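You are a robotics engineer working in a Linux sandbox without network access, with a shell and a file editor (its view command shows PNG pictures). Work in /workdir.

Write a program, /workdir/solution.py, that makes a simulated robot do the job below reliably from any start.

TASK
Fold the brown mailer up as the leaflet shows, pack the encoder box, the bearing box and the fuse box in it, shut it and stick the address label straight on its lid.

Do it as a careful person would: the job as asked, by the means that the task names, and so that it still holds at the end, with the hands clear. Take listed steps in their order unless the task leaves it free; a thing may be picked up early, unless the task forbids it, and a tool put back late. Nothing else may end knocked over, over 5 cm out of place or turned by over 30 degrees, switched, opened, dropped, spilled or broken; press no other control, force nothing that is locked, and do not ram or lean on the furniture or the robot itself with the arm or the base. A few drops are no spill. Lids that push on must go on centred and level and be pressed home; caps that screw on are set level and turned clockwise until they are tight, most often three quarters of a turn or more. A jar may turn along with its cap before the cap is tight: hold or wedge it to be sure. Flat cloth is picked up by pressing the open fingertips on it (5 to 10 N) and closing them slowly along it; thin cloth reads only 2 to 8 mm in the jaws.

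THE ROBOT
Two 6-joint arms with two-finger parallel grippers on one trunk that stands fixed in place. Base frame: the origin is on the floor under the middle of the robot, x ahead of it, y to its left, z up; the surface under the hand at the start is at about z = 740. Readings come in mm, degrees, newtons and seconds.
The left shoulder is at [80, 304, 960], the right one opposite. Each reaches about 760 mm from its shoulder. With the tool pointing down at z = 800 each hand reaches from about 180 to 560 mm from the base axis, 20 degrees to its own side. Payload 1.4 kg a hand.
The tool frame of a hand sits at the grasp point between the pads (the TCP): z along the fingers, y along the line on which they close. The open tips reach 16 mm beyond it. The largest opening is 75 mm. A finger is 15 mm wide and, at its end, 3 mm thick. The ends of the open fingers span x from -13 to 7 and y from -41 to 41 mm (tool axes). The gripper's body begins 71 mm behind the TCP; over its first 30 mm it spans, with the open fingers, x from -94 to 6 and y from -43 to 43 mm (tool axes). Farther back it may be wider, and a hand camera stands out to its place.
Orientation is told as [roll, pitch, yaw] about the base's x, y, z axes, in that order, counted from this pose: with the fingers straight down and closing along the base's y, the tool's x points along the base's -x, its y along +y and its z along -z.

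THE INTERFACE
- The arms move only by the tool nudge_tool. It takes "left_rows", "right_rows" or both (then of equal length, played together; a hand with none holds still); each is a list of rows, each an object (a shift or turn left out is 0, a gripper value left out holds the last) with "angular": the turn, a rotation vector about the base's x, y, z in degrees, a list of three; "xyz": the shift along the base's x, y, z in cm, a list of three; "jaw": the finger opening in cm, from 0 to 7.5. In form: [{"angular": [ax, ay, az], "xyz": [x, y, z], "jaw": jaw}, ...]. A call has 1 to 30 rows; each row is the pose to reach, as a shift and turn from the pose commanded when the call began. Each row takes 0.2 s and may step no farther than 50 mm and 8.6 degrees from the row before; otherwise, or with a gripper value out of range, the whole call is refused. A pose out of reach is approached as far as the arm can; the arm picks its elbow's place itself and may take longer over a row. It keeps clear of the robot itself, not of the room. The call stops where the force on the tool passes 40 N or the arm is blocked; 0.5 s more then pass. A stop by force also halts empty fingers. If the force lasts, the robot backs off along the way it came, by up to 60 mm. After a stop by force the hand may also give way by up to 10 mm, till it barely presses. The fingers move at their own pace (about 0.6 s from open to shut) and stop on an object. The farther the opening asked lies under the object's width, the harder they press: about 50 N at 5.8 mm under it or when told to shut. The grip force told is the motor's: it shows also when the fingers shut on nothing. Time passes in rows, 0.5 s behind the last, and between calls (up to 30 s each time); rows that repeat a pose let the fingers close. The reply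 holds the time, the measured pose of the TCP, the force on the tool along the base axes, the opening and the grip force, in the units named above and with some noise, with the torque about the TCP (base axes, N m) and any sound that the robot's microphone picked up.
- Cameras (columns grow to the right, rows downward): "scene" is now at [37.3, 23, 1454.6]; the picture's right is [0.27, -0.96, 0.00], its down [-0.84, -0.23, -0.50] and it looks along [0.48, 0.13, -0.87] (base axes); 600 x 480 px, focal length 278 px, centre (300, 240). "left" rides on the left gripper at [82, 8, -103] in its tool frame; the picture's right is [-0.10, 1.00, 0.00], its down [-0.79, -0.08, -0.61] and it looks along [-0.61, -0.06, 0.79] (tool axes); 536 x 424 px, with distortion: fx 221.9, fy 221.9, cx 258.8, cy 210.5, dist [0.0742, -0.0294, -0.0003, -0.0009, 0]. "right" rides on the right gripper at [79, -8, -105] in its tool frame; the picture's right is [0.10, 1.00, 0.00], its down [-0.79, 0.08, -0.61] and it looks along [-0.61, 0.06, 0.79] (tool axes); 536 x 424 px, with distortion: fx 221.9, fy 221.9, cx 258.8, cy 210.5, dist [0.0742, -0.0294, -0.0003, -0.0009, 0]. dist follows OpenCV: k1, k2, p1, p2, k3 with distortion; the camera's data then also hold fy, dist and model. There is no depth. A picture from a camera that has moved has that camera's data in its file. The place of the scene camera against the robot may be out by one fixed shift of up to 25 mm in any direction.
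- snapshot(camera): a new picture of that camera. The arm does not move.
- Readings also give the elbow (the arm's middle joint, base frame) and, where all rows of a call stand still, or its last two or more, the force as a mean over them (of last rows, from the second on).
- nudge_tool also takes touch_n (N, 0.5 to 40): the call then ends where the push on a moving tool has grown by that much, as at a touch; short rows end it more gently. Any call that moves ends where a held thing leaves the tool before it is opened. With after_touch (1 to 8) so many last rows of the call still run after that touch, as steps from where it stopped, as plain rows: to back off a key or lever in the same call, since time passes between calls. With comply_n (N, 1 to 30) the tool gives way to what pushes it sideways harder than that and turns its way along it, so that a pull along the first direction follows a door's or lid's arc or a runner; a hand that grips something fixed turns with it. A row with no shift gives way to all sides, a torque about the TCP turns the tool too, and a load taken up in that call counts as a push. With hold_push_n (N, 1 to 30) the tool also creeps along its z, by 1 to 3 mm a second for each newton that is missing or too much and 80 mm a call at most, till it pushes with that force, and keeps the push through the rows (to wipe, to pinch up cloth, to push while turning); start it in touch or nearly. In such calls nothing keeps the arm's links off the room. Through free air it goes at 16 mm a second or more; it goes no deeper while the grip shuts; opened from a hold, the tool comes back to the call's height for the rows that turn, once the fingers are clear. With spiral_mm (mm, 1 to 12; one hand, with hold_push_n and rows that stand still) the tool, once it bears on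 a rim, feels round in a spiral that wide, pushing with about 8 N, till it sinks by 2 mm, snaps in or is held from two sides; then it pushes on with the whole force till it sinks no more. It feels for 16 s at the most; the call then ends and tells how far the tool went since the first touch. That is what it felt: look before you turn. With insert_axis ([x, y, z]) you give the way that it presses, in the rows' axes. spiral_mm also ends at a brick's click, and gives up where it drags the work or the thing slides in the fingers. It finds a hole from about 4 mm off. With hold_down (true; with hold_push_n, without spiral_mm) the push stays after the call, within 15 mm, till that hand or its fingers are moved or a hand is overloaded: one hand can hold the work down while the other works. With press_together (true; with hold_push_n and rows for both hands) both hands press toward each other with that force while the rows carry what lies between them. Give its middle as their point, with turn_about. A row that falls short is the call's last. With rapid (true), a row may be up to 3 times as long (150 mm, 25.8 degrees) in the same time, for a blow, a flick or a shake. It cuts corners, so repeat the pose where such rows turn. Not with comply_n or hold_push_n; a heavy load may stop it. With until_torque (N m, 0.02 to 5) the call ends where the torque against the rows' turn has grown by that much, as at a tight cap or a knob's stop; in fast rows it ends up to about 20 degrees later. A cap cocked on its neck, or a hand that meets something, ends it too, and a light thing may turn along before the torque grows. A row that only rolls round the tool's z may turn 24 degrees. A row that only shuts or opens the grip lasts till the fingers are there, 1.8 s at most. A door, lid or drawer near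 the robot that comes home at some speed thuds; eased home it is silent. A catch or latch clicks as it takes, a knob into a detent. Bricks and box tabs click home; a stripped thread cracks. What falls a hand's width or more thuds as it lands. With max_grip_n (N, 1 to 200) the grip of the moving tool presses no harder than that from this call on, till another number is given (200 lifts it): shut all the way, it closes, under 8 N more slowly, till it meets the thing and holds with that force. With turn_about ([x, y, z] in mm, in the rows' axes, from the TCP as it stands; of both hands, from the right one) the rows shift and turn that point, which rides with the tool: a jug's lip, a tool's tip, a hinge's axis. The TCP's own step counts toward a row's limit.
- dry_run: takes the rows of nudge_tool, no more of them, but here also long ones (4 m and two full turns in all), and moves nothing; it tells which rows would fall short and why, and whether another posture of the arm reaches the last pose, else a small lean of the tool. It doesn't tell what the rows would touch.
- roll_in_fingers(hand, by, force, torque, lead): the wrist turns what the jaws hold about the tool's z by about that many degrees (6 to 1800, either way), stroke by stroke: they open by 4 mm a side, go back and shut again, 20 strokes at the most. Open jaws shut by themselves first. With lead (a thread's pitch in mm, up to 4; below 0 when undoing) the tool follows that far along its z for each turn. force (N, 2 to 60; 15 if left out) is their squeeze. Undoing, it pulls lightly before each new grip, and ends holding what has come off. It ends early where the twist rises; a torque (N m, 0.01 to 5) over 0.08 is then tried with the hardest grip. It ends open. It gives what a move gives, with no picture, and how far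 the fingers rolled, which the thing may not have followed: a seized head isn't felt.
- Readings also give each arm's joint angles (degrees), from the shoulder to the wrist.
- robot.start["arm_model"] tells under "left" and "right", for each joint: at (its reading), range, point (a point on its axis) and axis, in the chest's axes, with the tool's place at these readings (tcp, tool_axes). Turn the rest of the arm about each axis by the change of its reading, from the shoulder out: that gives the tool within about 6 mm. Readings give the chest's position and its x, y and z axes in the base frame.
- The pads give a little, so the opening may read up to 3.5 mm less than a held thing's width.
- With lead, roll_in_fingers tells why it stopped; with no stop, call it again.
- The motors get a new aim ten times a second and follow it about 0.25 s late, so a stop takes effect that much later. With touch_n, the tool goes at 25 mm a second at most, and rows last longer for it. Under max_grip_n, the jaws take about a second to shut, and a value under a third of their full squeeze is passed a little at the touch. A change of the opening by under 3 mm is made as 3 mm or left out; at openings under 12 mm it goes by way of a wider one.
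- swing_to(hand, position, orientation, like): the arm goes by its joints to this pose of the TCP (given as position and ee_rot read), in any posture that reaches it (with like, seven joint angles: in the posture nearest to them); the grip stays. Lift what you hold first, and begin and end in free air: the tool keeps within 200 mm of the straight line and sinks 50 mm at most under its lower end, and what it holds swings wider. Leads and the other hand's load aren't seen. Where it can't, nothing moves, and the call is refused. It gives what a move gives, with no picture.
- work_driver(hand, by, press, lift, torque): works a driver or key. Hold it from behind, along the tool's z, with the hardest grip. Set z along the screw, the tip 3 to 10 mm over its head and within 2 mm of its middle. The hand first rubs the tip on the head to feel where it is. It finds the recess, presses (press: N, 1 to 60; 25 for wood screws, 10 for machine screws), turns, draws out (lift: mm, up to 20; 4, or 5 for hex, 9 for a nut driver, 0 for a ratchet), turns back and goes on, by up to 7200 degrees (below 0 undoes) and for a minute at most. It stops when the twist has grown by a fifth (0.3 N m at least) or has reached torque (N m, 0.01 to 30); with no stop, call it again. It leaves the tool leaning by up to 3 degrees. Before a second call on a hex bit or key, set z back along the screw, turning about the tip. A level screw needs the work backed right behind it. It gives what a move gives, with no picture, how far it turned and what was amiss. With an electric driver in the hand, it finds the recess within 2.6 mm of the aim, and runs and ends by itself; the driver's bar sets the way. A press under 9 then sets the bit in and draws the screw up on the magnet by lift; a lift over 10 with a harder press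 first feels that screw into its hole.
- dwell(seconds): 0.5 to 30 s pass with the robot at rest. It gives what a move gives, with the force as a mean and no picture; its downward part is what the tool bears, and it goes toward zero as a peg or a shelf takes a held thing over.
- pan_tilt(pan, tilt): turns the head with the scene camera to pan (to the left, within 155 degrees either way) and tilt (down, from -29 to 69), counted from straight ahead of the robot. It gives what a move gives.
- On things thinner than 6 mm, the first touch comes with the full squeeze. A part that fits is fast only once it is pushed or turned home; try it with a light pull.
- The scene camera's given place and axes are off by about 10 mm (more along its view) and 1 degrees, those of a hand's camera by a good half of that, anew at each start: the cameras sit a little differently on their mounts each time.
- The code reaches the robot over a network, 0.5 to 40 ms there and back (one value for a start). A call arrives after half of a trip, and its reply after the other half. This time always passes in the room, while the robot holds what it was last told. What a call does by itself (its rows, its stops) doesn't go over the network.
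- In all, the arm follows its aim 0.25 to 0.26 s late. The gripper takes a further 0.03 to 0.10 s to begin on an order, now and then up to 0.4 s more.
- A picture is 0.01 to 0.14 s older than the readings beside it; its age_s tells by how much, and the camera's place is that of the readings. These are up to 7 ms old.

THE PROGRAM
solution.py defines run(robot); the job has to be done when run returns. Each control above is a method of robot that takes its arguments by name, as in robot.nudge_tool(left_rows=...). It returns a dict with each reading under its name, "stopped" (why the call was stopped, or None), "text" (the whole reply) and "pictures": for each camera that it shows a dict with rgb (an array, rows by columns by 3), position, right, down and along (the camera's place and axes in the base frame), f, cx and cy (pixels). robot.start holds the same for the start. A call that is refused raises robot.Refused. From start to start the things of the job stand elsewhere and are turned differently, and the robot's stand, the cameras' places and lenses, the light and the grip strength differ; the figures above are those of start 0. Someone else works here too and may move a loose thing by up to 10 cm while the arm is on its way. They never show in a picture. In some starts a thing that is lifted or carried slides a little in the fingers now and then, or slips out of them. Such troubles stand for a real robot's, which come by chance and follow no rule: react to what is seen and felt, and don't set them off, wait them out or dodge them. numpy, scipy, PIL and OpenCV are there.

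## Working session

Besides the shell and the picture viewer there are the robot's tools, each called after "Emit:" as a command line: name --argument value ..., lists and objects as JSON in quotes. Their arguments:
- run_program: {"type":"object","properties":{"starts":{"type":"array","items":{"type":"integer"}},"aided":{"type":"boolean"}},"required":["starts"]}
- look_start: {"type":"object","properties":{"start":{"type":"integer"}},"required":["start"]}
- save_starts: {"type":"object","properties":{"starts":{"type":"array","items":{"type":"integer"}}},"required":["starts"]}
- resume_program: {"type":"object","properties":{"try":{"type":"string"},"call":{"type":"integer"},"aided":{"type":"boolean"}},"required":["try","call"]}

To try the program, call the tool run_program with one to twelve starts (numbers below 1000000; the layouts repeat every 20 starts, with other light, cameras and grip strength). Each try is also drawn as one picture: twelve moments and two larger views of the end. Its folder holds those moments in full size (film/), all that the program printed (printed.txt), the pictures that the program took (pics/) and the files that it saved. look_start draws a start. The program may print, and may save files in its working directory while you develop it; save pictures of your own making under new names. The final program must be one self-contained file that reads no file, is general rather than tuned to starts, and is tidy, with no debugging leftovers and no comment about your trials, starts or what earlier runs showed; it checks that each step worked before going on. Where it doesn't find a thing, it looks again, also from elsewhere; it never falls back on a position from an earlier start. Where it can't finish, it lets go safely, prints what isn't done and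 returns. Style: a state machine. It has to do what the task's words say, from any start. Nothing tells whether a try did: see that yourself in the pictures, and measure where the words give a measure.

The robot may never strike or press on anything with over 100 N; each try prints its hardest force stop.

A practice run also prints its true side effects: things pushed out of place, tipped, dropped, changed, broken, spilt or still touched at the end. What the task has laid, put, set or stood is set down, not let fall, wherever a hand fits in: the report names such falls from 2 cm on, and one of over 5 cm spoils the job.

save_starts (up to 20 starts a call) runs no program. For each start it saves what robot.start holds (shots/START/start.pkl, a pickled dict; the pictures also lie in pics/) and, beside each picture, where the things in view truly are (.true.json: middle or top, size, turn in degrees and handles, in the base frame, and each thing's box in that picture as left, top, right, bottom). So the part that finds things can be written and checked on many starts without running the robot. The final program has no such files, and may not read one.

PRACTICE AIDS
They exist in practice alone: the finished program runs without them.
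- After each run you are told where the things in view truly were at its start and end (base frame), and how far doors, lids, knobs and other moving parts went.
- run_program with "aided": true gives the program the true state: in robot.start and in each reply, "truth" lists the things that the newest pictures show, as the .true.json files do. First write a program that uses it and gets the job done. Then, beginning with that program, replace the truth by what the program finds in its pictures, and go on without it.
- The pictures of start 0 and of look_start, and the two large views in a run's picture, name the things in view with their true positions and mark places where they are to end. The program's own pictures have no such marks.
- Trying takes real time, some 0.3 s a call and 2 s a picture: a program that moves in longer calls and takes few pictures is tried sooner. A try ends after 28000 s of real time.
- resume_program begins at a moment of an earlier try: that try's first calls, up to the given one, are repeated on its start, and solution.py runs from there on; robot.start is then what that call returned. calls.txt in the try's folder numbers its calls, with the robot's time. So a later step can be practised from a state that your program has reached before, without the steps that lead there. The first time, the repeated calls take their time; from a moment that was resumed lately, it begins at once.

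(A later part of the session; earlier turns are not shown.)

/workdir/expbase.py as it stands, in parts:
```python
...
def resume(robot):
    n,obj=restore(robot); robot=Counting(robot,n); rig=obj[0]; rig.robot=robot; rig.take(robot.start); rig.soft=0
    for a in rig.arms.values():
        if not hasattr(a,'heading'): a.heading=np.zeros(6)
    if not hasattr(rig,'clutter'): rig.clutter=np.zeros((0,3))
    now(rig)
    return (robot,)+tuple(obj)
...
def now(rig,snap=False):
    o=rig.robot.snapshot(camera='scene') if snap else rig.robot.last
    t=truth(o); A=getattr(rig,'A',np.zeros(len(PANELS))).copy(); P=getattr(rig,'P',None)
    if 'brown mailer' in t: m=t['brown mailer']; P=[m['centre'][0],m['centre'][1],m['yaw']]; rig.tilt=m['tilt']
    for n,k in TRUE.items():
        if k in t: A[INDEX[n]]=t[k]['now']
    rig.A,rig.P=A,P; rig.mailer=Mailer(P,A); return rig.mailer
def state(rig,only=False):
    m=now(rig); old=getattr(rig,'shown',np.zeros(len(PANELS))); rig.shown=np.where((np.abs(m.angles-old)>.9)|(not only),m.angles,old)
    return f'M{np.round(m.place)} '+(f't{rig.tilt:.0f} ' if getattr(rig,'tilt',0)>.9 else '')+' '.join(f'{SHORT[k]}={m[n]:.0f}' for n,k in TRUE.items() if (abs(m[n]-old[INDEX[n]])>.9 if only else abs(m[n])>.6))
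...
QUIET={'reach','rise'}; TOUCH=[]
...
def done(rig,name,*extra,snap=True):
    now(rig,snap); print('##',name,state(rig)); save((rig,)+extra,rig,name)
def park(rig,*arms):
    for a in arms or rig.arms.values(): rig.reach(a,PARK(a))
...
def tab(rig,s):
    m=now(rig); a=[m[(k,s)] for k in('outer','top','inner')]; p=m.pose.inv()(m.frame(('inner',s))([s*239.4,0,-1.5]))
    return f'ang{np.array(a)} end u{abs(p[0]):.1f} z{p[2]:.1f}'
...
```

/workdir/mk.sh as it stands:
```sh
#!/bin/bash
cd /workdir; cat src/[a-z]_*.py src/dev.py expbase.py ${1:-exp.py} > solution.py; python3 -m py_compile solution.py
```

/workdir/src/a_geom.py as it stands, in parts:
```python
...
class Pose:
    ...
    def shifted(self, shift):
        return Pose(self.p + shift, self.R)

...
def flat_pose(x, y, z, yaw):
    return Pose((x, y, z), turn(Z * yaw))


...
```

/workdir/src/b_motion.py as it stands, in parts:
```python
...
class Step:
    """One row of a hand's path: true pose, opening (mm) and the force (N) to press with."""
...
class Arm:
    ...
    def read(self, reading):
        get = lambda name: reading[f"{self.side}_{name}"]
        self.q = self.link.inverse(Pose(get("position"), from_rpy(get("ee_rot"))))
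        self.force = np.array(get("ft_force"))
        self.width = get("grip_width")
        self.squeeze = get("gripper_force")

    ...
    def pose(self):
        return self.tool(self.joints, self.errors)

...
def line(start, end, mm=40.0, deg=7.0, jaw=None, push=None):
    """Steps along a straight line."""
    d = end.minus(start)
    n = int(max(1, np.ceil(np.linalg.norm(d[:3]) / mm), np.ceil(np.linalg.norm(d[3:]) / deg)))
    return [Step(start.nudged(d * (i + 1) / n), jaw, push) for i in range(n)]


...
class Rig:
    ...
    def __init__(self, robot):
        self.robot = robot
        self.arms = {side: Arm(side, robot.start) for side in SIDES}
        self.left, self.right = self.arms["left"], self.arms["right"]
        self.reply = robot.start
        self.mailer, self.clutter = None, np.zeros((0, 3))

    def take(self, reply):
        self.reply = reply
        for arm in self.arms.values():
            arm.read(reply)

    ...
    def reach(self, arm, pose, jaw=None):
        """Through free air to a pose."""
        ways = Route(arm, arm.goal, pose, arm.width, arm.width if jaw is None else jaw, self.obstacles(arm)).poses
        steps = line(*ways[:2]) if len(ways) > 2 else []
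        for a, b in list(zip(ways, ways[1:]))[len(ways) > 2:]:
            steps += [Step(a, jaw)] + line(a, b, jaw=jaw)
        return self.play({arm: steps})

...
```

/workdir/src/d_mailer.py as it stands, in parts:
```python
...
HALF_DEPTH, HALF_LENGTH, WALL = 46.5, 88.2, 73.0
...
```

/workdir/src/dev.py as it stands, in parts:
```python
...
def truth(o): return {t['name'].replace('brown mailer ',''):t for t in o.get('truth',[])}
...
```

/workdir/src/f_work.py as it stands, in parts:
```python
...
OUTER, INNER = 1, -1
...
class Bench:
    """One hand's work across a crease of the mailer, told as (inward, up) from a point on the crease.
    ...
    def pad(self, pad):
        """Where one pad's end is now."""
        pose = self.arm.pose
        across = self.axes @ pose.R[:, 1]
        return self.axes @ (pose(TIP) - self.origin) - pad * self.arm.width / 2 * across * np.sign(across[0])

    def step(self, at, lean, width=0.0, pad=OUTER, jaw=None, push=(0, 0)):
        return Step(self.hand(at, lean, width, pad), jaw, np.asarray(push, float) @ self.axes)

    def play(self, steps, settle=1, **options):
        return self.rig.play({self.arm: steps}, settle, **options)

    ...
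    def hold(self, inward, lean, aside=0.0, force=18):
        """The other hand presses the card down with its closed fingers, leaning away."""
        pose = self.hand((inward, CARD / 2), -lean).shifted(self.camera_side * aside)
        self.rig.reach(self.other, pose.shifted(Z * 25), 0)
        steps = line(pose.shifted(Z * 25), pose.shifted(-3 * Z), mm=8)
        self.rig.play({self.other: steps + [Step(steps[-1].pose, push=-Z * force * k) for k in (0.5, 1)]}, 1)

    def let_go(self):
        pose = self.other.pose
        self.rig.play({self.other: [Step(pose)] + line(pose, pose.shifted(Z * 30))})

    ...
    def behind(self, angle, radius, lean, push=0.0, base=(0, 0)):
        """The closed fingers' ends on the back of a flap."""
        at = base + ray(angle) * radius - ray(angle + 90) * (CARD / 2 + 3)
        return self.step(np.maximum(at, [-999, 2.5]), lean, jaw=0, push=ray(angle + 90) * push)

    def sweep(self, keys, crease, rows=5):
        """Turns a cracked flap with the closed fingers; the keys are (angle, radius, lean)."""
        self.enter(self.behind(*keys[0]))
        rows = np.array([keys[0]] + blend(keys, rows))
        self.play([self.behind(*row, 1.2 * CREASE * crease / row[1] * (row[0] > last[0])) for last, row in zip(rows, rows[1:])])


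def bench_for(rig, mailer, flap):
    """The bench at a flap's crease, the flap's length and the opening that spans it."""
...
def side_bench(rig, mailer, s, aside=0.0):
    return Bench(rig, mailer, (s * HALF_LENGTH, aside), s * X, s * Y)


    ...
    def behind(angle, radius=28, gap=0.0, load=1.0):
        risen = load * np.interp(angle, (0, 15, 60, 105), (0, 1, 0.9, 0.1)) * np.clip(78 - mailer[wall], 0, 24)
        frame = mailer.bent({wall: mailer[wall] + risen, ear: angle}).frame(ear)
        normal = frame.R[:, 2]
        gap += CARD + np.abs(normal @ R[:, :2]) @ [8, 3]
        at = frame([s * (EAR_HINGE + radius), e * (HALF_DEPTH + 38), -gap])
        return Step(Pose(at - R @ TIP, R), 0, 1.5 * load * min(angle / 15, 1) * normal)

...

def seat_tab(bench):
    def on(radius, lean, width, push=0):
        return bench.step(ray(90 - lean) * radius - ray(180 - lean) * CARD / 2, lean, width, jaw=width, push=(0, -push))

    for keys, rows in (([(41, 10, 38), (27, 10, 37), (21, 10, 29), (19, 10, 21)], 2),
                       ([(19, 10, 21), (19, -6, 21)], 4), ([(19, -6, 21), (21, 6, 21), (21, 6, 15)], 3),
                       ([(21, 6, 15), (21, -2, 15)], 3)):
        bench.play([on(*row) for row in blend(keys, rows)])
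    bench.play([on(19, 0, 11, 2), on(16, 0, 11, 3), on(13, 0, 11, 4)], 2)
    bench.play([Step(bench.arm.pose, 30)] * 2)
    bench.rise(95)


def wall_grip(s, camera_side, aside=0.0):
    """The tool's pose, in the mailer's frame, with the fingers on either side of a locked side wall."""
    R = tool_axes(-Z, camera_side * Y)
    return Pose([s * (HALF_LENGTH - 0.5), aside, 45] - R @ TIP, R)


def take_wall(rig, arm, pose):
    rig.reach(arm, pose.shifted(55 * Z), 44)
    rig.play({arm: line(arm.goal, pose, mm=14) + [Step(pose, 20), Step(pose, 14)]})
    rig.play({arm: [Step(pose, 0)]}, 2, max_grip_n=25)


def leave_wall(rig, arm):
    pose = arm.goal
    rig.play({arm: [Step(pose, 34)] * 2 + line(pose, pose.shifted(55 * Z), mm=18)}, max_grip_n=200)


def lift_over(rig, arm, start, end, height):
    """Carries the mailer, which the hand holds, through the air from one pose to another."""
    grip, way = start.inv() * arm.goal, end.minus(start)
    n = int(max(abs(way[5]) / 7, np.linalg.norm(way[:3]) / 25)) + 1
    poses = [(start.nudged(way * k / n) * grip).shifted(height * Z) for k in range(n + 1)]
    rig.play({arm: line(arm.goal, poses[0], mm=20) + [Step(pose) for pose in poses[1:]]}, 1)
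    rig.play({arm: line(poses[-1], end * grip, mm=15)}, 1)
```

```bash
cd /workdir && cat src/e_fit.py src/g_plan.py src/dev.py; cat exp.py; cat p.sh vt.py
```

```text
# ------------------------------------------------- fitting it to the pictures

PIXEL_NOISE = 2.0       # of one border point, allowing for the errors that its neighbours share


def doubts(shift=0.0, yaw=0.0, angles=()):
    """The spread of the mailer's place and of the named creases' angles."""
    doubt = np.r_[shift, shift, yaw, np.zeros(len(PANELS))]
    for name in angles:
        doubt[3 + INDEX[name]] = angles[name]
    return doubt


def slopes(function, x, step=0.05):
    value = function(x)
    return value, np.column_stack([(function(x + step * way) - value) / step for way in np.eye(len(x))])


def robust_step(misses, J, x, spread, scale):
    """The change of x that best removes the misses, outliers aside, and the information it rests on."""
    change = np.zeros(len(x))
    for _ in range(6):
        weight = 1 / (1 + ((misses + J @ change) / scale) ** 2)
        information = J.T @ (J * weight[:, None])
        change = -np.linalg.solve(information + np.diag(spread ** -2.0), J.T @ (misses * weight) + x / spread ** 2)
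    return change, information


class Fit:
    """Lays the mailer onto some views, each unknown held near its guess by its spread."""

    def __init__(self, views, guess, doubt):
        self.given, self.guess, self.free = views, guess, np.nonzero(doubt)[0]
        self.spread = np.concatenate([doubt[self.free]] + [view.doubt for view in views])
        self.x = np.zeros(len(self.spread))
        self.search()
        for reach in (9, 6, 4, 3):
            self.refine(reach)
        self.mailer, self.views = self.state(self.x)

    def state(self, x):
        change = np.zeros(3 + len(PANELS))
        change[self.free] = x[:len(self.free)]
        nudges = x[len(self.free):].reshape(-1, 6)
        return self.guess.changed(change), [v.at(v.pose.nudged(six)) for v, six in zip(self.given, nudges)]

    def search(self):
        """Tries the doubtful unknowns one by one for the silhouette that holds the most card."""
        votes = [view.card() for view in self.given]

        def score(x):
            mailer, views = self.state(x)
            held = sum(vote[mailer.silhouette(view)].sum() for vote, view in zip(votes, views))
            return held - 5 * ((x / self.spread) ** 2).sum()

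        best = score(self.x)
        for share in (0.8, 0.4, 0.2, 0.1):
            for i in np.nonzero(self.spread * share > 0.7)[0]:
                tries = [self.x + np.eye(len(self.x))[i] * self.spread[i] * share * k for k in (-3, -2, -1, 1, 2, 3)]
                scores = [score(x) for x in tries]
                if max(scores) > best:
                    best, self.x = max(scores), tries[int(np.argmax(scores))]

    def refine(self, reach):
        mailer, views = self.state(self.x)
        expected = [Contour(view, mailer) for view in views]
        self.expected = sum(len(c.index) for c in expected)
        self.contours = [c.match(view, reach) for c, view in zip(expected, views)]

        def misses(x):
            mailer, views = self.state(x)
            return np.concatenate([c.misses(v, mailer) * c.weight for c, v in zip(self.contours, views)]) / PIXEL_NOISE

        value, J = slopes(misses, self.x)
        change, self.information = robust_step(value, J, self.x, self.spread, reach / 4 / PIXEL_NOISE)
        self.x = self.x + change
        self.agreeing = int((np.abs(value + J @ change) * PIXEL_NOISE < 1).sum())

    def spread_left(self):
        """How uncertain the mailer's place and angles still are."""
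        variance = np.diag(np.linalg.inv(self.information + np.diag(self.spread ** -2.0)))
        left = np.zeros(3 + len(PANELS))
        left[self.free] = np.sqrt(variance[:len(self.free)])
        return left


# --------------------------------------------------------------- calibration

FINGER_CORNERS = np.array([[5.1, -39.6, 16], [5.1, 39.6, 16]])      # the open fingers' points as their camera sees them


def find_fingertip(view, near):
    """The pixel of a dark finger's point near an expected pixel, or NaN."""
    x0, y0 = np.round(near).astype(int) - [30, 35]
    patch = cv2.resize(view.light[y0:y0 + 75, x0:x0 + 60], None, fx=4, fy=4, interpolation=cv2.INTER_CUBIC)
    dark, bright = np.percentile(patch[-40:], 15), np.percentile(patch[:60], 50)
    labels = cv2.connectedComponents((patch < (dark + bright) / 2).astype(np.uint8))[1]
    roots = labels[-1][labels[-1] > 0]
    if bright > 1.8 * dark and len(roots):
        ys, xs = np.nonzero(labels == np.bincount(roots).argmax())
        top = ys.min()
        if top >= 4 and np.ptp(xs[ys < top + 30]) <= 70:
            return (np.array([xs[ys < top + 8].mean(), top - 0.5]) + 0.5) / 4 - 0.5 + [x0, y0]
    return np.full(2, np.nan)


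class Sighting:
    """Where a hand's camera was against the flat blank, and how well the picture tells it."""

    def __init__(self, arm, view, blank):
        self.arm, self.joints, self.view = arm, view.joints, view
        fit = Fit([view], blank, doubts())
        self.camera, self.agreeing = blank.pose.inv() * fit.views[0].pose, fit.agreeing
        spread = np.linalg.inv(fit.information + 1e-4 * np.eye(6)) + np.diag([0.3] * 3 + [0.06] * 3) ** 2
        self.weight = np.linalg.cholesky(np.linalg.inv(spread)).T
        expected = view.at(arm.mount.nudged(arm.errors[12:])).project(FINGER_CORNERS)
        self.tips = np.array([find_fingertip(view, pixel) for pixel in expected])

    def misses(self, errors, blank):
        tips = self.view.at(self.arm.mount.nudged(errors[12:])).project(FINGER_CORNERS) - self.tips
        pose = self.arm.camera(self.joints, errors).minus(blank.pose * self.camera)
        return np.r_[self.weight @ pose, np.nan_to_num(tips).ravel() / 1.5]


def calibrate(arms, sightings, blank):
    """Sets the arms' errors to agree with the sightings; returns the blank's place and the typical miss."""
    spread = np.r_[30, 30, 10, np.tile(ERROR_SPREAD, len(arms))]
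    errors = lambda x: dict(zip(arms, x[3:].reshape(len(arms), -1) + USUAL_ERRORS))

    def misses(x):
        placed, each = Mailer(blank.place + x[:3]), errors(x)
        return np.concatenate([s.misses(each[s.arm], placed) for s in sightings])

    x = np.zeros(len(spread))
    for scale in (50, 10, 3, 2):
        value, J = slopes(misses, x)
        x = x + robust_step(value, J, x, spread, scale)[0]
    for arm in arms:
        arm.errors = errors(x)[arm]
    return Mailer(blank.place + x[:3]), float(np.median(np.abs(misses(x).reshape(-1, 10)[:, :6])))

# ------------------------------------------------ where to put the mailer

def yielded(step):
    """Roughly the pose that has to be commanded for a step's push."""
    twist = np.cross(step.pose.R @ WRIST_TO_TCP / 1000, step.push) / STIFFNESS[-1]
    return step.pose.nudged(np.r_[2 * step.push + np.cross(twist, step.pose.R @ WRIST_TO_TCP), np.degrees(twist)])


def thinned(poses, mm=14.0, deg=6.0):
    kept = []
    for pose in poses:
        if not any(np.linalg.norm(pose.p - k.p) < mm and np.trace(pose.R.T @ k.R) > 1 + 2 * cosd(deg) for k in kept):
            kept.append(pose)
    return kept


class Sketch:
    """Stands in for the rig and only notes the steps that some work on the mailer takes, in the mailer's frame."""

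    class Hand:
        def __init__(self, side):
            self.side, self.steps, self.width = side, [], 0.0

    def __init__(self, work, mailer):
        self.left, self.right = self.Hand("left"), self.Hand("right")
        work(self, Mailer((0, 0, 0), mailer.angles))

    def reach(self, arm, pose, jaw=None):
        self.play({arm: [Step(pose, jaw)]})

    def play(self, paths, settle=0, **options):
        for arm, steps in paths.items():
            for step in steps:
                arm.width = arm.width if step.jaw is None else step.jaw
                arm.steps.append(Step(step.pose, arm.width, step.push))
            arm.pose = arm.goal = steps[-1].pose
        return True


def placed(places, points):
    """Points of the mailer's frame for each of many places (x, y, yaw)."""
    c, s = cosd(places[:, 2:]), sind(places[:, 2:])
    x, y, z = np.asarray(points, float).T
    return np.stack([places[:, :1] + c * x - s * y, places[:, 1:2] + s * x + c * y, z + 0 * c], -1)


def reach_left(arm, steps, places):
    """For each place of the mailer, the degrees that the arm has to spare over the steps."""
    spare = np.full(len(places), 30.0)
    turns = Rotation.from_euler("z", places[:, 2:], degrees=True).as_matrix()
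    for pose in thinned([yielded(step) for step in steps] + [step.pose for step in steps]):
        live = np.nonzero(spare > 0)[0]
        margin = arm.margin(Pose(placed(places[live], [pose.p])[:, 0], turns[live] @ pose.R))
        spare[live] = np.minimum(spare[live], np.where(trunk_gap(placed(places[live], pose(BULK))) > 0, margin, -1))
    return spare

import pickle, os, glob
np.set_printoptions(precision=1, suppress=True, linewidth=200)
def truth(o): return {t['name'].replace('brown mailer ',''):t for t in o.get('truth',[])}
def mailer_truth(o):
    t=truth(o)['brown mailer']; return flat_pose(t['centre'][0],t['centre'][1],743,t['yaw'])
def strip(o): return {k:v for k,v in o.items() if k not in('pictures',)}
SHORT={'front wall':'F','back wall':'B','lid':'Lid','tuck flap':'T'}
for s_ in SIDES:
    for a_,b_ in (('outer wall','o'),('wall top','t'),('inner wall','i'),('front ear','fe'),('back ear','be'),('lid wing','w')): SHORT[f'{s_} {a_}']=s_[0].upper()+b_
def angles(o):
    t=truth(o); m=t.get('brown mailer')
    return (f"M{[round(x) for x in m['centre']]} {m['yaw']:.0f} t{m['tilt']:.0f} " if m else '')+' '.join(f"{v}={t[k]['now']:.0f}" for k,v in SHORT.items() if k in t and abs(t[k]['now'])>0.6)
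class Counting:
    def __init__(s,robot,n=0): s._r=robot; s.n=n; s.start=robot.start; s.Refused=robot.Refused; s.last=robot.start
    def __getattr__(s,name):
        f=getattr(s._r,name)
        def call(**k):
            s.n+=1; o=f(**k); s.last=o
            for ln in o['text'].split('\n'):
                if any(w in ln.lower() for w in('sound','click','thud','heard')): print('   SOUND',s.n,ln[:150])
            return o
        return call
def save(obj,rig,name):
    r=rig.robot; rig.robot=None; rep=rig.reply; rig.reply=strip(rep)
    dump((r.n,r.last['clock'] if 'clock' in r.last else rep['clock'],rep['left_position'],rep['right_position'],obj),f'ck_{r.n}_{name}.pkl'); rig.robot=r; rig.reply=rep; print(f'== checkpoint {name}: call {r.n} t={rep["clock"]}')
class Pk(pickle.Pickler):
    def persistent_id(s,o): return o.__name__ if isinstance(o,type) and globals().get(o.__name__) is o and o.__module__==Pose.__module__ else None
class Unp(pickle.Unpickler):
    def persistent_load(s,n): return globals()[n]
def dump(o,f):
    with open(f,'wb') as h: Pk(h).dump(o)
def undump(f): return Unp(open(f,'rb')).load()
def restore(robot):
    """the newest checkpoint whose clock and hands match robot.start"""
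    st=robot.start
    if st.get('clock',1)==0: return None
    best=None
    for f in sorted(glob.glob('/workdir/runs/*/ck_*.pkl'),key=os.path.getmtime,reverse=True)[:150]:
        try: n,t,l,r,obj=Unp(open(f,'rb')).load()
        except Exception: continue
        e=np.abs(np.r_[l,r]-np.r_[st['left_position'],st['right_position']]).max()+min(abs(st['clock']-t),5)
        if best is None or e<best[0]-.3: best=e,f,n,obj
    print('restored',best[1],round(best[0],1)); return best[2:]
def main(robot):
    robot,rig,*_=resume(robot); L,R=rig.left,rig.right; s=1
    QUIET.update(['main','sh','enter']); nm='right wall top'
    bench = side_bench(rig, now(rig), s, 5*s)
    def sh(t,steps,settle=1,**k):
        bench.play(steps,settle,**k); o=robot.last; seen=nm in truth(o)
        if not seen:
            for c in('right','scene'):
                if nm in truth(robot.snapshot(camera=c)): seen=c; break
        print(robot.n,t,seen,f'in{bench.pad(INNER)} w{L.width:.1f} sq{L.squeeze:.0f}',tab(rig,s),state(rig,1),touching(rig.mailer,L.pose,L.width,1))
    at = lambda z, f: bench.step((2, z), 0, 0, jaw=0, push=(0,-f))
    sh('A',line(L.goal,at(84,0).pose,mm=12,jaw=0),2)
    for f in(3,7,12,18): sh('F%d'%f,[at(74,f)]*2); print(L.force)
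    sh('off',line(L.goal,L.goal.shifted(Z*50),mm=20))
    done(rig,'closed')
#!/bin/bash
# p.sh [n lines] : printed text of the newest run without the holder's column
d=$(ls -d runs/*|tail -1); sed -E "s/\| ${H:-r} tip[^|]*//" $d/printed.txt | head -${1:-100}
from solution import *
import json,time,sys
def lv(f):
    f=f.replace('.png','').replace('.json',''); d=json.load(open(f+'.json')); d['rgb']=cv2.imread(f+'.png')[...,::-1].copy(); return View(d)
def last(k=-1): return sorted(glob.glob('/workdir/runs/*'))[k]
def sheet(ims,cols,out='v/a.png',scale=1):
    h=max(i.shape[0] for i in ims); w=max(i.shape[1] for i in ims)
    ims=[np.pad(i,((0,h-i.shape[0]),(0,w-i.shape[1]),(0,0))) for i in ims]
    while len(ims)%cols: ims.append(ims[0]*0)
    S=np.vstack([np.hstack(ims[i:i+cols]) for i in range(0,len(ims),cols)])
    cv2.imwrite(out,cv2.resize(S,None,fx=scale,fy=scale,interpolation=cv2.INTER_AREA if scale<1 else cv2.INTER_CUBIC)[...,::-1])
def gam(i,g=.7): return (255*(i/255.)**g).astype('u1')
def pic(f,crop=(130,90,470,360)):
    im=gam(cv2.imread(f)[...,::-1])
    if 'scene' in f: im=cv2.resize(im[crop[1]:crop[3],crop[0]:crop[2]],(536,424),interpolation=cv2.INTER_CUBIC)
    else: im=im[::-1,::-1]
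    im=np.ascontiguousarray(im); cv2.putText(im,os.path.basename(f)[:-4],(4,416),0,.55,(255,255,0),2); return im
if __name__=='__main__':
    # vt.py run from to [cols] [scale]
    a=sys.argv; d=last() if a[1]=='.' else glob.glob(f'/workdir/runs/{a[1]}*')[0]
    fs=[f for f in sorted(glob.glob(d+'/pics/*.png'),key=lambda f:int(os.path.basename(f).split('_')[0])) if int(a[2])<=int(os.path.basename(f).split('_')[0])<=int(a[3])]
    print(len(fs)); sheet([pic(f) for f in fs],int(a[4]) if len(a)>4 else 3,scale=float(a[5]) if len(a)>5 else .8)
def tru(s):
    o={}
    for c in('left','right','scene'):
        d=json.load(open(f'/workdir/shots/{s}/pics/000_{c}.true.json')); o.update({t['name']:t for t in d['things']})
    return o
```

```bash
cd /workdir && cat > exp.py <<'EOF'
def main(robot):
    robot,rig,*_=resume(robot); L,R=rig.left,rig.right; s=1
    QUIET.update(['main','sh','enter']); nm='right wall top'
    bench = side_bench(rig, now(rig), s, 5*s)
    def sh(t,steps,settle=1,**k):
        bench.play(steps,settle,**k); o=robot.last; seen=nm in truth(o); click='click' in o['text']
        print(robot.n,t,seen,f'out{bench.pad(OUTER)} w{L.width:.1f} sq{L.squeeze:.0f}',tab(rig,s),state(rig,1))
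        return click
    on=lambda z,w,f=0,lean=0: bench.step((-1.5,z),lean,w,jaw=w,push=(0,-f))
    sh('A',[bench.step((-4,12),0,32,jaw=32),bench.step((-3,12),0,26,jaw=26),on(12,21)])
    sh('B',[on(15,16),on(19,16)])
    for w in (11,10,9,10,8):
        if sh('w%d'%w,[on(19,w,1),on(16,w,2),on(13,w,3),on(9,w,4),on(6,w,5)],2): break
        sh('up',[on(10,16),on(14,16),on(19,16)])
    done(rig,'closed')
EOF
./mk.sh
```

```text
(no output)
```

Emit:
resume_program --try "113" --call 206 --aided true

```text
refused: try: one of 103_start4, 104_start4, 105_start4, 106_start4, 107_start4, 108_start4, 109_start4, 110_start4, 111_start4, 112_start4, 113_start4, 114_start4
```

Emit:
resume_program --try "113_start4" --call 206 --aided true

```text
start 4: the program ran to its end; ended at 401 s after 15 calls; force stops 0; side effects: parcel left side is still touched; parcel left inner is still touched; picture: runs/115_start4/film.png
truly, at the start (base frame, mm): brown mailer middle [381.0, 39.0, 741.0], turned -94.0 degrees; encoder box middle [578.0, 373.0, 748.0], turned 28.0 degrees; brown mailer inside top [385.0, 39.0, 743.0], turned -94.0 degrees; bearing box middle [576.0, 457.0, 748.0], turned 180.0 degrees; fuse box middle [517.0, 258.0, 748.0], turned -120.0 degrees; address label middle [377.0, -287.0, 815.0], turned -67.0 degrees; label feeder middle [420.0, -268.0, 777.0], turned -67.0 degrees; brown mailer right inner wall middle [368.0, -165.0, 741.0], turned to -0.0 degrees (shut 90.0, open 0.0); brown mailer right wall top middle [371.0, -126.0, 741.0], turned to -0.0 degrees (shut 90.0, open 0.0); brown mailer right outer wall middle [373.0, -86.0, 741.0], turned to -0.0 degrees (shut 90.0, open 0.0); brown mailer right front ear middle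 [293.0, -61.0, 741.0], turned to -0.0 degrees (shut 90.0, open 0.0); brown mailer right back ear middle [456.0, -71.0, 741.0], turned to 0.0 degrees (shut 90.0, open 0.0); brown mailer left inner wall middle [394.0, 242.0, 741.0], turned to -0.0 degrees (shut 90.0, open 0.0); brown mailer right lid wing middle [537.0, -74.0, 741.0], turned to 0.0 degrees (shut 90.0, open 0.0)
truly, at the end (base frame, mm): brown mailer middle [407.0, 87.0, 742.0], turned 91.0 degrees; encoder box middle [578.0, 373.0, 748.0], turned 28.0 degrees; brown mailer inside top [403.0, 87.0, 743.0], turned 91.0 degrees; bearing box middle [576.0, 457.0, 748.0], turned 180.0 degrees; fuse box middle [293.0, 559.0, 748.0], turned -154.0 degrees; brown mailer right inner wall middle [405.0, 169.0, 779.0], turned to 89.7 degrees (shut 90.0, open 0.0); brown mailer right outer wall middle [405.0, 176.0, 778.0], turned to 88.2 degrees (shut 90.0, open 0.0); brown mailer left wall top middle [409.0, 2.0, 815.0], turned to 84.2 degrees (shut 90.0, open 0.0); brown mailer left inner wall middle [408.0, 5.0, 780.0], turned to 96.3 degrees (shut 90.0, open 0.0); brown mailer left outer wall middle [409.0, -1.0, 778.0], turned to 90.0 degrees (shut 90.0, open 0.0); brown mailer right wall top middle [405.0, 174.0, 815.0], turned to 89.7 degrees (shut 90.0, open 0.0); brown mailer right back ear middle [352.0, 171.0, 781.0], turned to 88.1 degrees (shut 90.0, open 0.0); brown mailer left back ear middle [356.0, 1.0, 782.0], turned to 89.5 degrees (shut 90.0, open 0.0); brown mailer right front ear middle [461.0, 174.0, 781.0], turned to 88.0 degrees (shut 90.0, open 0.0); brown mailer left front ear middle [465.0, 3.0, 781.0], turned to 89.5 degrees (shut 90.0, open 0.0); brown mailer back wall middle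 [337.0, 85.0, 770.0], turned to 51.0 degrees (shut 90.0, open 0.0)
truly, parts that move: brown mailer right inner wall turns from 90 (shut) to 0 (open) degrees: -0 at the start, -0 to 108.3 on the way, 89.7 at the end; brown mailer right wall top turns from 90 (shut) to 0 (open) degrees: -0 at the start, -0 to 127.8 on the way, 89.7 at the end; brown mailer right outer wall turns from 90 (shut) to 0 (open) degrees: -0 at the start, -0 to 89.8 on the way, 88.2 at the end; brown mailer right front ear turns from 90 (shut) to 0 (open) degrees: -0 at the start, -0 to 89.3 on the way, 88 at the end; brown mailer right back ear turns from 90 (shut) to 0 (open) degrees: 0 at the start, 0 to 89.3 on the way, 88.1 at the end; brown mailer left inner wall turns from 90 (shut) to 0 (open) degrees: -0 at the start, -0 to 96.9 on the way, 96.3 at the end; brown mailer right lid wing turns from 90 (shut) to 0 (open) degrees: 0 at the start, 0 to 0 on the way, 0 at the end; brown mailer left wall top turns from 90 (shut) to 0 (open) degrees: 83.6 at the start, 83.6 to 84.5 on the way, 84.2 at the end
restored /workdir/runs/113_start4/ck_206_A.pkl 0.2
207 A True out[-1.5 14.3] w25.3 sq31 ang[87.5 99.3 65. ] end u62.3 z2.9 M[407.  88.  91.] t1 Lfe=90 Lbe=91 Ro=88 Rt=99 Ri=65 Rfe=88 Rbe=88
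208 B True out[-1.9 15.4] w16.3 sq6 ang[87.5 77.1 96.2] end u73.3 z2.9 M[407.  88.  91.] t1 Li=96 Rt=77 Ri=96
call cut short: stopped in row 3 (left hand): the held thing left the tool; the commanded pose is now the measured one []
210 w11 True out[-0.9 12.2] w11.3 sq6 ang[ 88.6  71.4 107.1] end u79.9 z2.6 M[407.  88.  91.] Lfe=89 Lbe=89 Ro=89 Rt=71 Ri=107
211 up True out[-1.8 19.9] w16.3 sq0 ang[ 88.4  71.9 106.5] end u79.8 z2.6 M[407.  88.  91.] 
call cut short: stopped in row 4 (left hand): the held thing left the tool; the commanded pose is now the measured one []
213 w10 True out[-0.6  9.1] w10.9 sq5 ang[ 88.8  71.  107.8] end u80.3 z2.6 M[407.  87.  91.] Rfe=88
214 up True out[-2.  19.2] w15.9 sq0 ang[ 88.5  71.5 107.3] end u80.3 z2.6 M[407.  87.  91.] 
215 w9 True out[0.4 1.4] w8.8 sq21 ang[ 89.7  73.  107.2] end u81.9 z2.3 M[407.  86.  91.] Ro=90 Rt=73 Rbe=89
   SOUND 216 heard: click
216 up True out[-2.6 18.7] w15.8 sq0 ang[88.3 81.8 97.6] end u80.7 z1.4 M[407.  87.  91.] Ro=88 Rt=82 Ri=98 Rbe=88
217 w10 True out[-1.   1.4] w9.7 sq1 ang[88.6 89.  91.4] end u81.8 z0.5 M[407.  87.  91.] Rt=89 Ri=91
218 up True out[-3.9 18. ] w15.7 sq0 ang[88.3 88.9 90.6] end u80.7 z0.6 M[407.  87.  91.] 
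219 w8 True out[-0.3 19.2] w9.3 sq11 ang[89.8 89.7 90.8] end u81.9 z0.3 M[407.  87.  91.] Ro=90 Rbe=89
220 up True out[-2.6 20.5] w16.3 sq0 ang[88.2 89.7 89.7] end u80.6 z0.5 M[407.  87.  91.] Ro=88 Ri=90 Rbe=88
## closed M[407.  87.  91.] F=45 B=51 T=20 Lo=90 Lt=84 Li=96 Lfe=90 Lbe=90 Ro=88 Rt=90 Ri=90 Rfe=88 Rbe=88
== checkpoint closed: call 221 t=401.0
```

```bash
cd /workdir && python3 - <<'EOF'
import re
s=open('src/f_work.py').read()
a=s.index('def seat_tab'); b=s.index('def wall_grip')
s=s[:a]+'''def seat_tab(bench):
    """Pinches the doubled wall until its tab stands over the slot and strokes it down; tells whether it clicked."""
    on = lambda up, width, push=0, inward=-1.5: bench.step((inward, up), 0, width, jaw=width, push=(0, -push))
    bench.play([on(12, 32, inward=-4), on(12, 26, inward=-3), on(12, 21), on(15, 16), on(19, 16)])
    clicks = bench.rig.clicks
    for width in (9, 10, 8, 9, 7, 9):
        clicked = bench.rig.clicks > clicks
        bench.play([on(up, width, push) for up, push in ((19, 1), (16, 2), (13, 3), (9, 4), (6, 5))], 2)
        bench.play([on(up, 16) for up in (10, 14, 19)])
        if clicked:
            break
    return bench.rig.clicks > clicks


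def set_back(rig, mailer):
    """Pushes the back wall upright, which takes its ears into the side walls."""
    bench = Bench(rig, mailer, (-30, HALF_DEPTH), Y, -X)
    bench.hold(52, 14)
    bench.sweep([(42, 245, 42), (58, 190, 42), (76, 140, 42), (86, 90, 42), (90, 60, 42)], 170, 4)
    bench.play([bench.behind(92, 60, 42, 4)], 2)
    return bench


def set_front(rig, mailer):
    bench = bench_for(rig, mailer, ("wall", -1))[0]
    bench.sweep([(30, 90, 42), (40, 62, 42), (65, 58, 42), (91, 56, 42)], 170, 4)
    bench.play([bench.behind(92, 56, 42, 4)], 2)
    return bench


'''+s[b:]
open('src/f_work.py','w').write(s)
s=open('src/b_motion.py').read()
s=s.replace("        self.mailer, self.clutter = None, np.zeros((0, 3))\n","        self.mailer, self.clutter, self.clicks = None, np.zeros((0, 3)), 0\n")
s=s.replace("        self.reply = reply\n        for arm","        self.reply = reply\n        self.clicks += \"heard: click\" in reply[\"text\"]\n        for arm")
open('src/b_motion.py','w').write(s)
s=open('expbase.py').read()
s=s.replace("rig.robot=robot; rig.take(robot.start)","rig.robot=robot; rig.clicks=0; rig.take(robot.start)")
open('expbase.py','w').write(s)
EOF
cat > exp.py <<'EOF'
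def main(robot):
    robot,rig,*_=resume(robot); L,R=rig.left,rig.right
    m=now(rig); leave_wall(rig,R); park(rig,R)
    P=m.pose*wall_grip(1,1); rig.play({L:line(L.goal,P,mm=14)}); rig.play({L:[Step(P,0)]},2,max_grip_n=25)
    lift_over(rig,L,m.pose,flat_pose(375,65,743,0),30); leave_wall(rig,L); park(rig,L)
    done(rig,'yaw0')
    TOUCH.append(1)
    b=set_back(rig,now(rig)); b.let_go(); b.rig.play({R:line(R.goal,R.goal.shifted(Z*60),mm=20)})
    done(rig,'back')
    f=set_front(rig,now(rig))
    rig.play({L:[b.behind(90,60,42),b.behind(75,64,42),b.behind(55,75,42)],R:[f.behind(90,56,42),f.behind(75,60,42),f.behind(55,75,42)]},2)
    done(rig,'formed')
EOF
./mk.sh
```

```text
(no output)
```

Emit:
resume_program --try "115_start4" --call 221 --aided true

```text
start 4: the program ran to its end; ended at 447 s after 24 calls; force stops 0; side effects: none; picture: runs/116_start4/film.png
truly, at the start (base frame, mm): brown mailer middle [381.0, 39.0, 741.0], turned -94.0 degrees; encoder box middle [578.0, 373.0, 748.0], turned 28.0 degrees; brown mailer inside top [385.0, 39.0, 743.0], turned -94.0 degrees; bearing box middle [576.0, 457.0, 748.0], turned 180.0 degrees; fuse box middle [517.0, 258.0, 748.0], turned -120.0 degrees; address label middle [377.0, -287.0, 815.0], turned -67.0 degrees; label feeder middle [420.0, -268.0, 777.0], turned -67.0 degrees; brown mailer right inner wall middle [368.0, -165.0, 741.0], turned to -0.0 degrees (shut 90.0, open 0.0); brown mailer right wall top middle [371.0, -126.0, 741.0], turned to -0.0 degrees (shut 90.0, open 0.0); brown mailer right outer wall middle [373.0, -86.0, 741.0], turned to -0.0 degrees (shut 90.0, open 0.0); brown mailer right front ear middle [293.0, -61.0, 741.0], turned to -0.0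 degrees (shut 90.0, open 0.0); brown mailer right back ear middle [456.0, -71.0, 741.0], turned to 0.0 degrees (shut 90.0, open 0.0); brown mailer left inner wall middle [394.0, 242.0, 741.0], turned to -0.0 degrees (shut 90.0, open 0.0); brown mailer right lid wing middle [537.0, -74.0, 741.0], turned to 0.0 degrees (shut 90.0, open 0.0)
truly, at the end (base frame, mm): brown mailer middle [386.0, 9.0, 741.0], turned 1.0 degrees; encoder box middle [578.0, 373.0, 748.0], turned 28.0 degrees; brown mailer inside top [386.0, 13.0, 743.0], turned 1.0 degrees; bearing box middle [576.0, 457.0, 748.0], turned 180.0 degrees; address label middle [377.0, -287.0, 815.0], turned -67.0 degrees; brown mailer front wall middle [387.0, -63.0, 767.0], turned to 45.3 degrees (shut 90.0, open 0.0); brown mailer lid middle [385.0, 81.0, 846.0], turned to 48.8 degrees (shut 90.0, open 0.0); brown mailer back wall middle [385.0, 75.0, 773.0], turned to 58.1 degrees (shut 90.0, open 0.0); brown mailer left front ear middle [302.0, -49.0, 781.0], turned to 88.5 degrees (shut 90.0, open 0.0); brown mailer left lid wing middle [282.0, 80.0, 845.0], turned to 0.2 degrees (shut 90.0, open 0.0); brown mailer left back ear middle [300.0, 55.0, 782.0], turned to 88.7 degrees (shut 90.0, open 0.0); label feeder middle [420.0, -268.0, 777.0], turned -67.0 degrees; brown mailer right front ear middle [472.0, -47.0, 781.0], turned to 88.5 degrees (shut 90.0, open 0.0); brown mailer tuck flap middle [385.0, 77.0, 921.0], turned to -32.4 degrees (shut 90.0, open 0.0); brown mailer left wall top middle [300.0, 8.0, 815.0], turned to 84.8 degrees (shut 90.0, open 0.0); brown mailer left inner wall middle [304.0, 8.0, 780.0], turned to 94.6 degrees (shut 90.0, open 0.0)
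truly, parts that move: brown mailer right inner wall turns from 90 (shut) to 0 (open) degrees: -0 at the start, -0 to 108.3 on the way, 90.4 at the end; brown mailer right wall top turns from 90 (shut) to 0 (open) degrees: -0 at the start, -0 to 127.8 on the way, 89.3 at the end; brown mailer right outer wall turns from 90 (shut) to 0 (open) degrees: -0 at the start, -0 to 89.8 on the way, 88.2 at the end; brown mailer right front ear turns from 90 (shut) to 0 (open) degrees: -0 at the start, -0 to 89.3 on the way, 88.5 at the end; brown mailer right back ear turns from 90 (shut) to 0 (open) degrees: 0 at the start, 0 to 89.3 on the way, 88.7 at the end; brown mailer left inner wall turns from 90 (shut) to 0 (open) degrees: -0 at the start, -0 to 96.9 on the way, 94.6 at the end; brown mailer right lid wing turns from 90 (shut) to 0 (open) degrees: 0 at the start, 0 to 0.3 on the way, 0.3 at the end; brown mailer left wall top turns from 90 (shut) to 0 (open) degrees: 83.6 at the start, 83.6 to 84.8 on the way, 84.8 at the end
restored /workdir/runs/115_start4/ck_221_closed.pkl 0.2
[222] leave_wall: r[-80.5   0.6  96.6] e[-0.4 -1.9 -2.5] w34 M[407.  88.  91.] Lo=88 Li=95 Lfe=88 Lbe=88
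[224] main: l[84.9  1.3 44.5] e[-1.8  1.3 -0.5] w16 M[407.  88.  91.] 
[225] main: l[85.2  1.8 46.2] e[-0.4  1.7  1.2] w9 M[407.  89.  91.] Ri=91
[226] lift_over: l[85.4  1.8 72.4] e[-2.2 -1.1 -2.6] w9 M[375.  62.   0.] t1 Rt=89
[227] lift_over: l[85.9  0.8 46. ] e[-0.6 -0.2  1. ] w9 M[376.  64.   0.] Ro=89 Rfe=89
[228] leave_wall: l[85.8  1.8 94.2] e[-0.8  0.8 -5.8] w34 M[376.  64.   0.] Ro=88 Rfe=88
## yaw0 M[376.  64.   0.] F=45 B=51 T=20 Lo=88 Lt=84 Li=95 Lfe=88 Lbe=88 Ro=88 Rt=89 Ri=90 Rfe=88 Rbe=88
== checkpoint yaw0: call 230 t=419.4
[232] hold: r[-33.1  -5.1  -1.3] e[-3.   0.4  1.6] w0 M[376.  64.   0.]  |l  |r f-:floor-1@[-9,-4,15] f+:floor-1@[-9,1,16]
[234] enter: l[-29.8 233.  157.2] e[ 0.1  1.4 -1.8] w0 M[376.  64.   0.]  |l  |r 
[235] sweep: l[-30.6  49.6  85.5] e[-0.4 -1.5 26.1] w0 M[376.  63.   0.] B=57 Lid=92 T=-66 |l f-:Lid1@[-7,-1,19] f+:Lid0@[-7,4,18] |r body:Lid-15@[-8,41,-86] body:T-15@[-8,42,-85]
[236] set_back: l[-29.8  49.1  85.5] e[-0.5 -0.3 25.9] w0 M[376.  63.   1.] T=-67 |l f-:Lid2@[-6,-1,19] f+:Lid0@[-6,3,18] |r body:Lid-17@[-8,40,-86] body:T-17@[-8,40,-85]
[237] let_go: r[-34.1  20.1  22. ] e[ 3.4 -9.  -6.4] w0 M[383.  33.   6.] t16 B=58 T=-34 |l  |r f+:Lid-9@[-29,17,-63] f+:T-4@[-70,17,-68] body:Lid-10@[-2,8,-69] body:T-21@[-15,7,-80] wrist:T-33@[-40,0,-133]
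[238] main: r[-31.6  93.4  89.6] e[3.2 1.3 1.1] w0 M[384. -31.   4.] t29 Lid=49 T=-32 |l  |r f-:Lid-10@[-55,-15,-47] f-:T-14@[-40,-12,-53] f+:T-2@[-74,0,-70] body:T-21@[-14,1,-79] wrist:T-5@[-13,16,-104]
## back M[384. -31.   4.] t29 F=45 B=58 Lid=49 T=-32 Lo=89 Lt=85 Li=95 Lfe=88 Lbe=89 Ro=88 Rt=89 Ri=90 Rfe=88 Rbe=89
== checkpoint back: call 239 t=436.2
[241] enter: r[ -34.  -116.7   43.7] e[-3.5  0.8  4. ] w0 M[385. -40.   4.]  |l  |r 
[242] sweep: r[-30.7 -88.2  56. ] e[-0.6  4.1  1.2] w0 M[386.  10.   1.] t6  |l  |r 
[243] set_front: r[-30.9 -87.7  56.1] e[-0.7  3.5  1.2] w0 M[386.  10.   1.] t6  |l  |r 
[244] main: l[-37.6 149.6  58.1] e[-0.2  0.8  0.6] w0 r[ -29.3 -136.2   54.4] e[-1.5 -1.6 -3. ] w0 M[386.   9.   1.]  |l  |r 
## formed M[386.   9.   1.] F=45 B=58 Lid=49 T=-32 Lo=89 Lt=85 Li=95 Lfe=88 Lbe=89 Ro=88 Rt=89 Ri=90 Rfe=88 Rbe=89
== checkpoint formed: call 245 t=447.4
```

```bash
cd /workdir && python3 - <<'EOF'
s=open('src/f_work.py').read()
a=s.index('def set_back'); b=s.index('def set_front')
s=s[:a]+'''def set_back(rig, mailer):
    """Pushes the back wall upright, which takes its ears into the side walls; the hand noses in under the lid."""
    bench, angle = Bench(rig, mailer, (-30, HALF_DEPTH), Y, -X), mailer["wall", 1]
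    bench.hold(28, 38)
    start = bench.behind(angle, 54, 45).pose
    away = start.shifted(-90 * bench.axes[0])
    rig.reach(bench.arm, away, 0)
    bench.play(line(away, start, mm=15))
    for k in range(4): bench.play([bench.behind(a, 54, 45, 3) for a in np.linspace(angle, 92, 8)[2*k:2*k+2]])
    return bench


'''+s[b:]
open('src/f_work.py','w').write(s)
EOF
cat > exp.py <<'EOF'
def main(robot):
    robot,rig,*_=resume(robot); L,R=rig.left,rig.right
    TOUCH.append(1)
    b=set_back(rig,now(rig)); rig.play({R:[Step(R.pose)]+line(R.pose,R.pose.shifted(-R.pose.R[:,2]*130),mm=20)})
    done(rig,'back')
    f=set_front(rig,now(rig))
    rig.play({L:[b.behind(90,54,45),b.behind(75,60,45),b.behind(55,75,45)],R:[f.behind(90,56,42),f.behind(75,60,42),f.behind(55,75,42)]},2)
    done(rig,'formed')
EOF
./mk.sh
```

```text
(no output)
```

Emit:
resume_program --try "116_start4" --call 230 --aided true

```text
start 4: the program ran to its end; ended at 445 s after 16 calls; force stops 0; side effects: none; picture: runs/117_start4/film.png
truly, at the start (base frame, mm): brown mailer middle [381.0, 39.0, 741.0], turned -94.0 degrees; encoder box middle [578.0, 373.0, 748.0], turned 28.0 degrees; brown mailer inside top [385.0, 39.0, 743.0], turned -94.0 degrees; bearing box middle [576.0, 457.0, 748.0], turned 180.0 degrees; fuse box middle [517.0, 258.0, 748.0], turned -120.0 degrees; address label middle [377.0, -287.0, 815.0], turned -67.0 degrees; label feeder middle [420.0, -268.0, 777.0], turned -67.0 degrees; brown mailer right inner wall middle [368.0, -165.0, 741.0], turned to -0.0 degrees (shut 90.0, open 0.0); brown mailer right wall top middle [371.0, -126.0, 741.0], turned to -0.0 degrees (shut 90.0, open 0.0); brown mailer right outer wall middle [373.0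, -86.0, 741.0], turned to -0.0 degrees (shut 90.0, open 0.0); brown mailer right front ear middle [293.0, -61.0, 741.0], turned to -0.0 degrees (shut 90.0, open 0.0); brown mailer right back ear middle [456.0, -71.0, 741.0], turned to 0.0 degrees (shut 90.0, open 0.0); brown mailer left inner wall middle [394.0, 242.0, 741.0], turned to -0.0 degrees (shut 90.0, open 0.0); brown mailer right lid wing middle [537.0, -74.0, 741.0], turned to 0.0 degrees (shut 90.0, open 0.0)
truly, at the end (base frame, mm): brown mailer middle [375.0, 56.0, 741.0], turned 2.0 degrees; encoder box middle [578.0, 373.0, 748.0], turned 28.0 degrees; brown mailer inside top [375.0, 60.0, 743.0], turned 2.0 degrees; bearing box middle [576.0, 457.0, 748.0], turned 180.0 degrees; address label middle [377.0, -287.0, 815.0], turned -67.0 degrees; brown mailer front wall middle [377.0, 3.0, 777.0], turned to 78.2 degrees (shut 90.0, open 0.0); brown mailer back wall middle [373.0, 102.0, 778.0], turned to 91.0 degrees (shut 90.0, open 0.0); brown mailer lid middle [373.0, 100.0, 859.0], turned to 1.6 degrees (shut 90.0, open 0.0); brown mailer left front ear middle [291.0, 19.0, 780.0], turned to 89.3 degrees (shut 90.0, open 0.0); brown mailer left back ear middle [289.0, 78.0, 776.0], turned to 89.4 degrees (shut 90.0, open 0.0); brown mailer left lid wing middle [270.0, 95.0, 858.0], turned to 0.2 degrees (shut 90.0, open 0.0); brown mailer left wall top middle [290.0, 53.0, 815.0], turned to 86.2 degrees (shut 90.0, open 0.0); brown mailer left inner wall middle [294.0, 53.0, 779.0], turned to 93.2 degrees (shut 90.0, open 0.0); brown mailer left outer wall middle [287.0, 53.0, 778.0], turned to 89.6 degrees (shut 90.0, open 0.0); brown mailer right front ear middle [462.0, 26.0, 780.0], turned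 to 89.3 degrees (shut 90.0, open 0.0); brown mailer right back ear middle [459.0, 85.0, 776.0], turned to 89.4 degrees (shut 90.0, open 0.0)
truly, parts that move: brown mailer right inner wall turns from 90 (shut) to 0 (open) degrees: -0 at the start, -0 to 91.7 on the way, 89.4 at the end; brown mailer right wall top turns from 90 (shut) to 0 (open) degrees: -0 at the start, -0 to 89.7 on the way, 89 at the end; brown mailer right outer wall turns from 90 (shut) to 0 (open) degrees: -0 at the start, -0 to 89.3 on the way, 88.2 at the end; brown mailer right front ear turns from 90 (shut) to 0 (open) degrees: -0 at the start, -0 to 89.3 on the way, 89.3 at the end; brown mailer right back ear turns from 90 (shut) to 0 (open) degrees: 0 at the start, 0 to 89.4 on the way, 89.4 at the end; brown mailer left inner wall turns from 90 (shut) to 0 (open) degrees: -0 at the start, -0 to 96.3 on the way, 93.2 at the end; brown mailer right lid wing turns from 90 (shut) to 0 (open) degrees: 0 at the start, 0 to 0.3 on the way, 0.3 at the end; brown mailer left wall top turns from 90 (shut) to 0 (open) degrees: 84.2 at the start, 84.2 to 86.2 on the way, 86.2 at the end
restored /workdir/runs/116_start4/ck_230_yaw0.pkl 0.3
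[232] hold: r[-31.9  19.8  -0.6] e[-1.8  1.3  2.4] w0 M[376.  64.   0.]  |l  |r f-:floor-1@[-8,-4,14] f+:floor-0@[-8,0,17] body:F1@[-93,-57,-62]
[234] set_back: l[-28.   86.4  42.9] e[1.9 1.5 5.2] w0 M[376.  63.   0.] B=56 Lid=13 |l body:Lid-12@[-5,-44,-70] body:T-9@[-2,-47,-78] |r body:F1@[-92,-57,-62]
[235] set_back: l[-29.3  79.4  43.6] e[ 0.6 -1.2  2.2] w0 M[376.  63.   0.] B=58 |l f-:B-1@[6,-8,0] f-:Lid-1@[6,-8,0] body:Lid-12@[-5,-45,-73] body:T-8@[-2,-48,-80] |r body:F1@[-92,-57,-62]
[236] set_back: l[-29.3  71.9  48.2] e[0.7 0.5 1. ] w0 M[376.  63.   0.] B=67 Lid=4 Lo=89 Lt=85 Li=94 Lbe=89 |l f-:B-0@[5,-5,14] f-:Lid1@[6,-10,1] f+:B2@[10,-3,19] body:Lid-11@[-5,-45,-72] body:T-8@[2,-49,-79] |r body:F1@[-92,-57,-62]
[237] set_back: l[-29.3  63.9  48.4] e[ 0.6  2.8 -2.5] w0 M[376.  63.   0.] B=75 Lid=2 Lfe=89 Ri=89 |l f-:B-0@[5,-4,16] body:Lid-3@[5,-53,-65] |r body:F1@[-92,-57,-62]
[238] set_back: l[-29.5  60.7  49.7] e[ 0.4 10.5 -2.8] w0 M[376.  63.   0.] B=78 |l f-:B-1@[5,-3,16] f+:B2@[10,-3,16] body:Lid-0@[5,-56,-63] |r body:F1@[-92,-57,-62]
[239] main: r[-30.4 -38.3 104.7] e[4.6 1.6 2.6] w0 M[377.  46.   5.] Rbe=89 |l body:Lid-4@[-87,-51,-62] |r 
## back M[377.  46.   5.] F=45 B=78 Lid=2 T=20 Lo=90 Lt=86 Li=93 Lfe=89 Lbe=89 Ro=88 Rt=89 Ri=89 Rfe=88 Rbe=89
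== checkpoint back: call 240 t=436.5
[242] enter: r[ -31.7 -127.8   39. ] e[-1.7 -1.1 -0.6] w0 M[377.  46.   5.]  |l body:Lid-4@[-87,-51,-62] body:T2@[-95,-58,-73] |r 
[243] sweep: r[-29.2 -66.8  51.6] e[-0.3 -4.9 -2.8] w0 M[376.  57.   4.] t2 F=69 B=91 Rfe=89 |l  |r f-:F-2@[-5,0,15] f+:F-4@[-10,3,6]
[244] set_front: r[-28.  -59.   54.7] e[-2.2  1.6  0.1] w0 M[375.  56.   2.] t2 F=77 |l  |r f-:F-2@[-9,-1,16] f+:F-4@[1,2,12]
[245] main: l[-27.9 103.4  56.9] e[-2.3  1.4 -0.6] w0 r[ -23.8 -105.6   56.1] e[-0.4 -0.8 -1.3] w0 M[375.  56.   2.] F=78 |l  |r 
## formed M[375.  56.   2.] F=78 B=91 Lid=2 T=20 Lo=90 Lt=86 Li=93 Lfe=89 Lbe=89 Ro=88 Rt=89 Ri=89 Rfe=89 Rbe=89
== checkpoint formed: call 246 t=445.2
```

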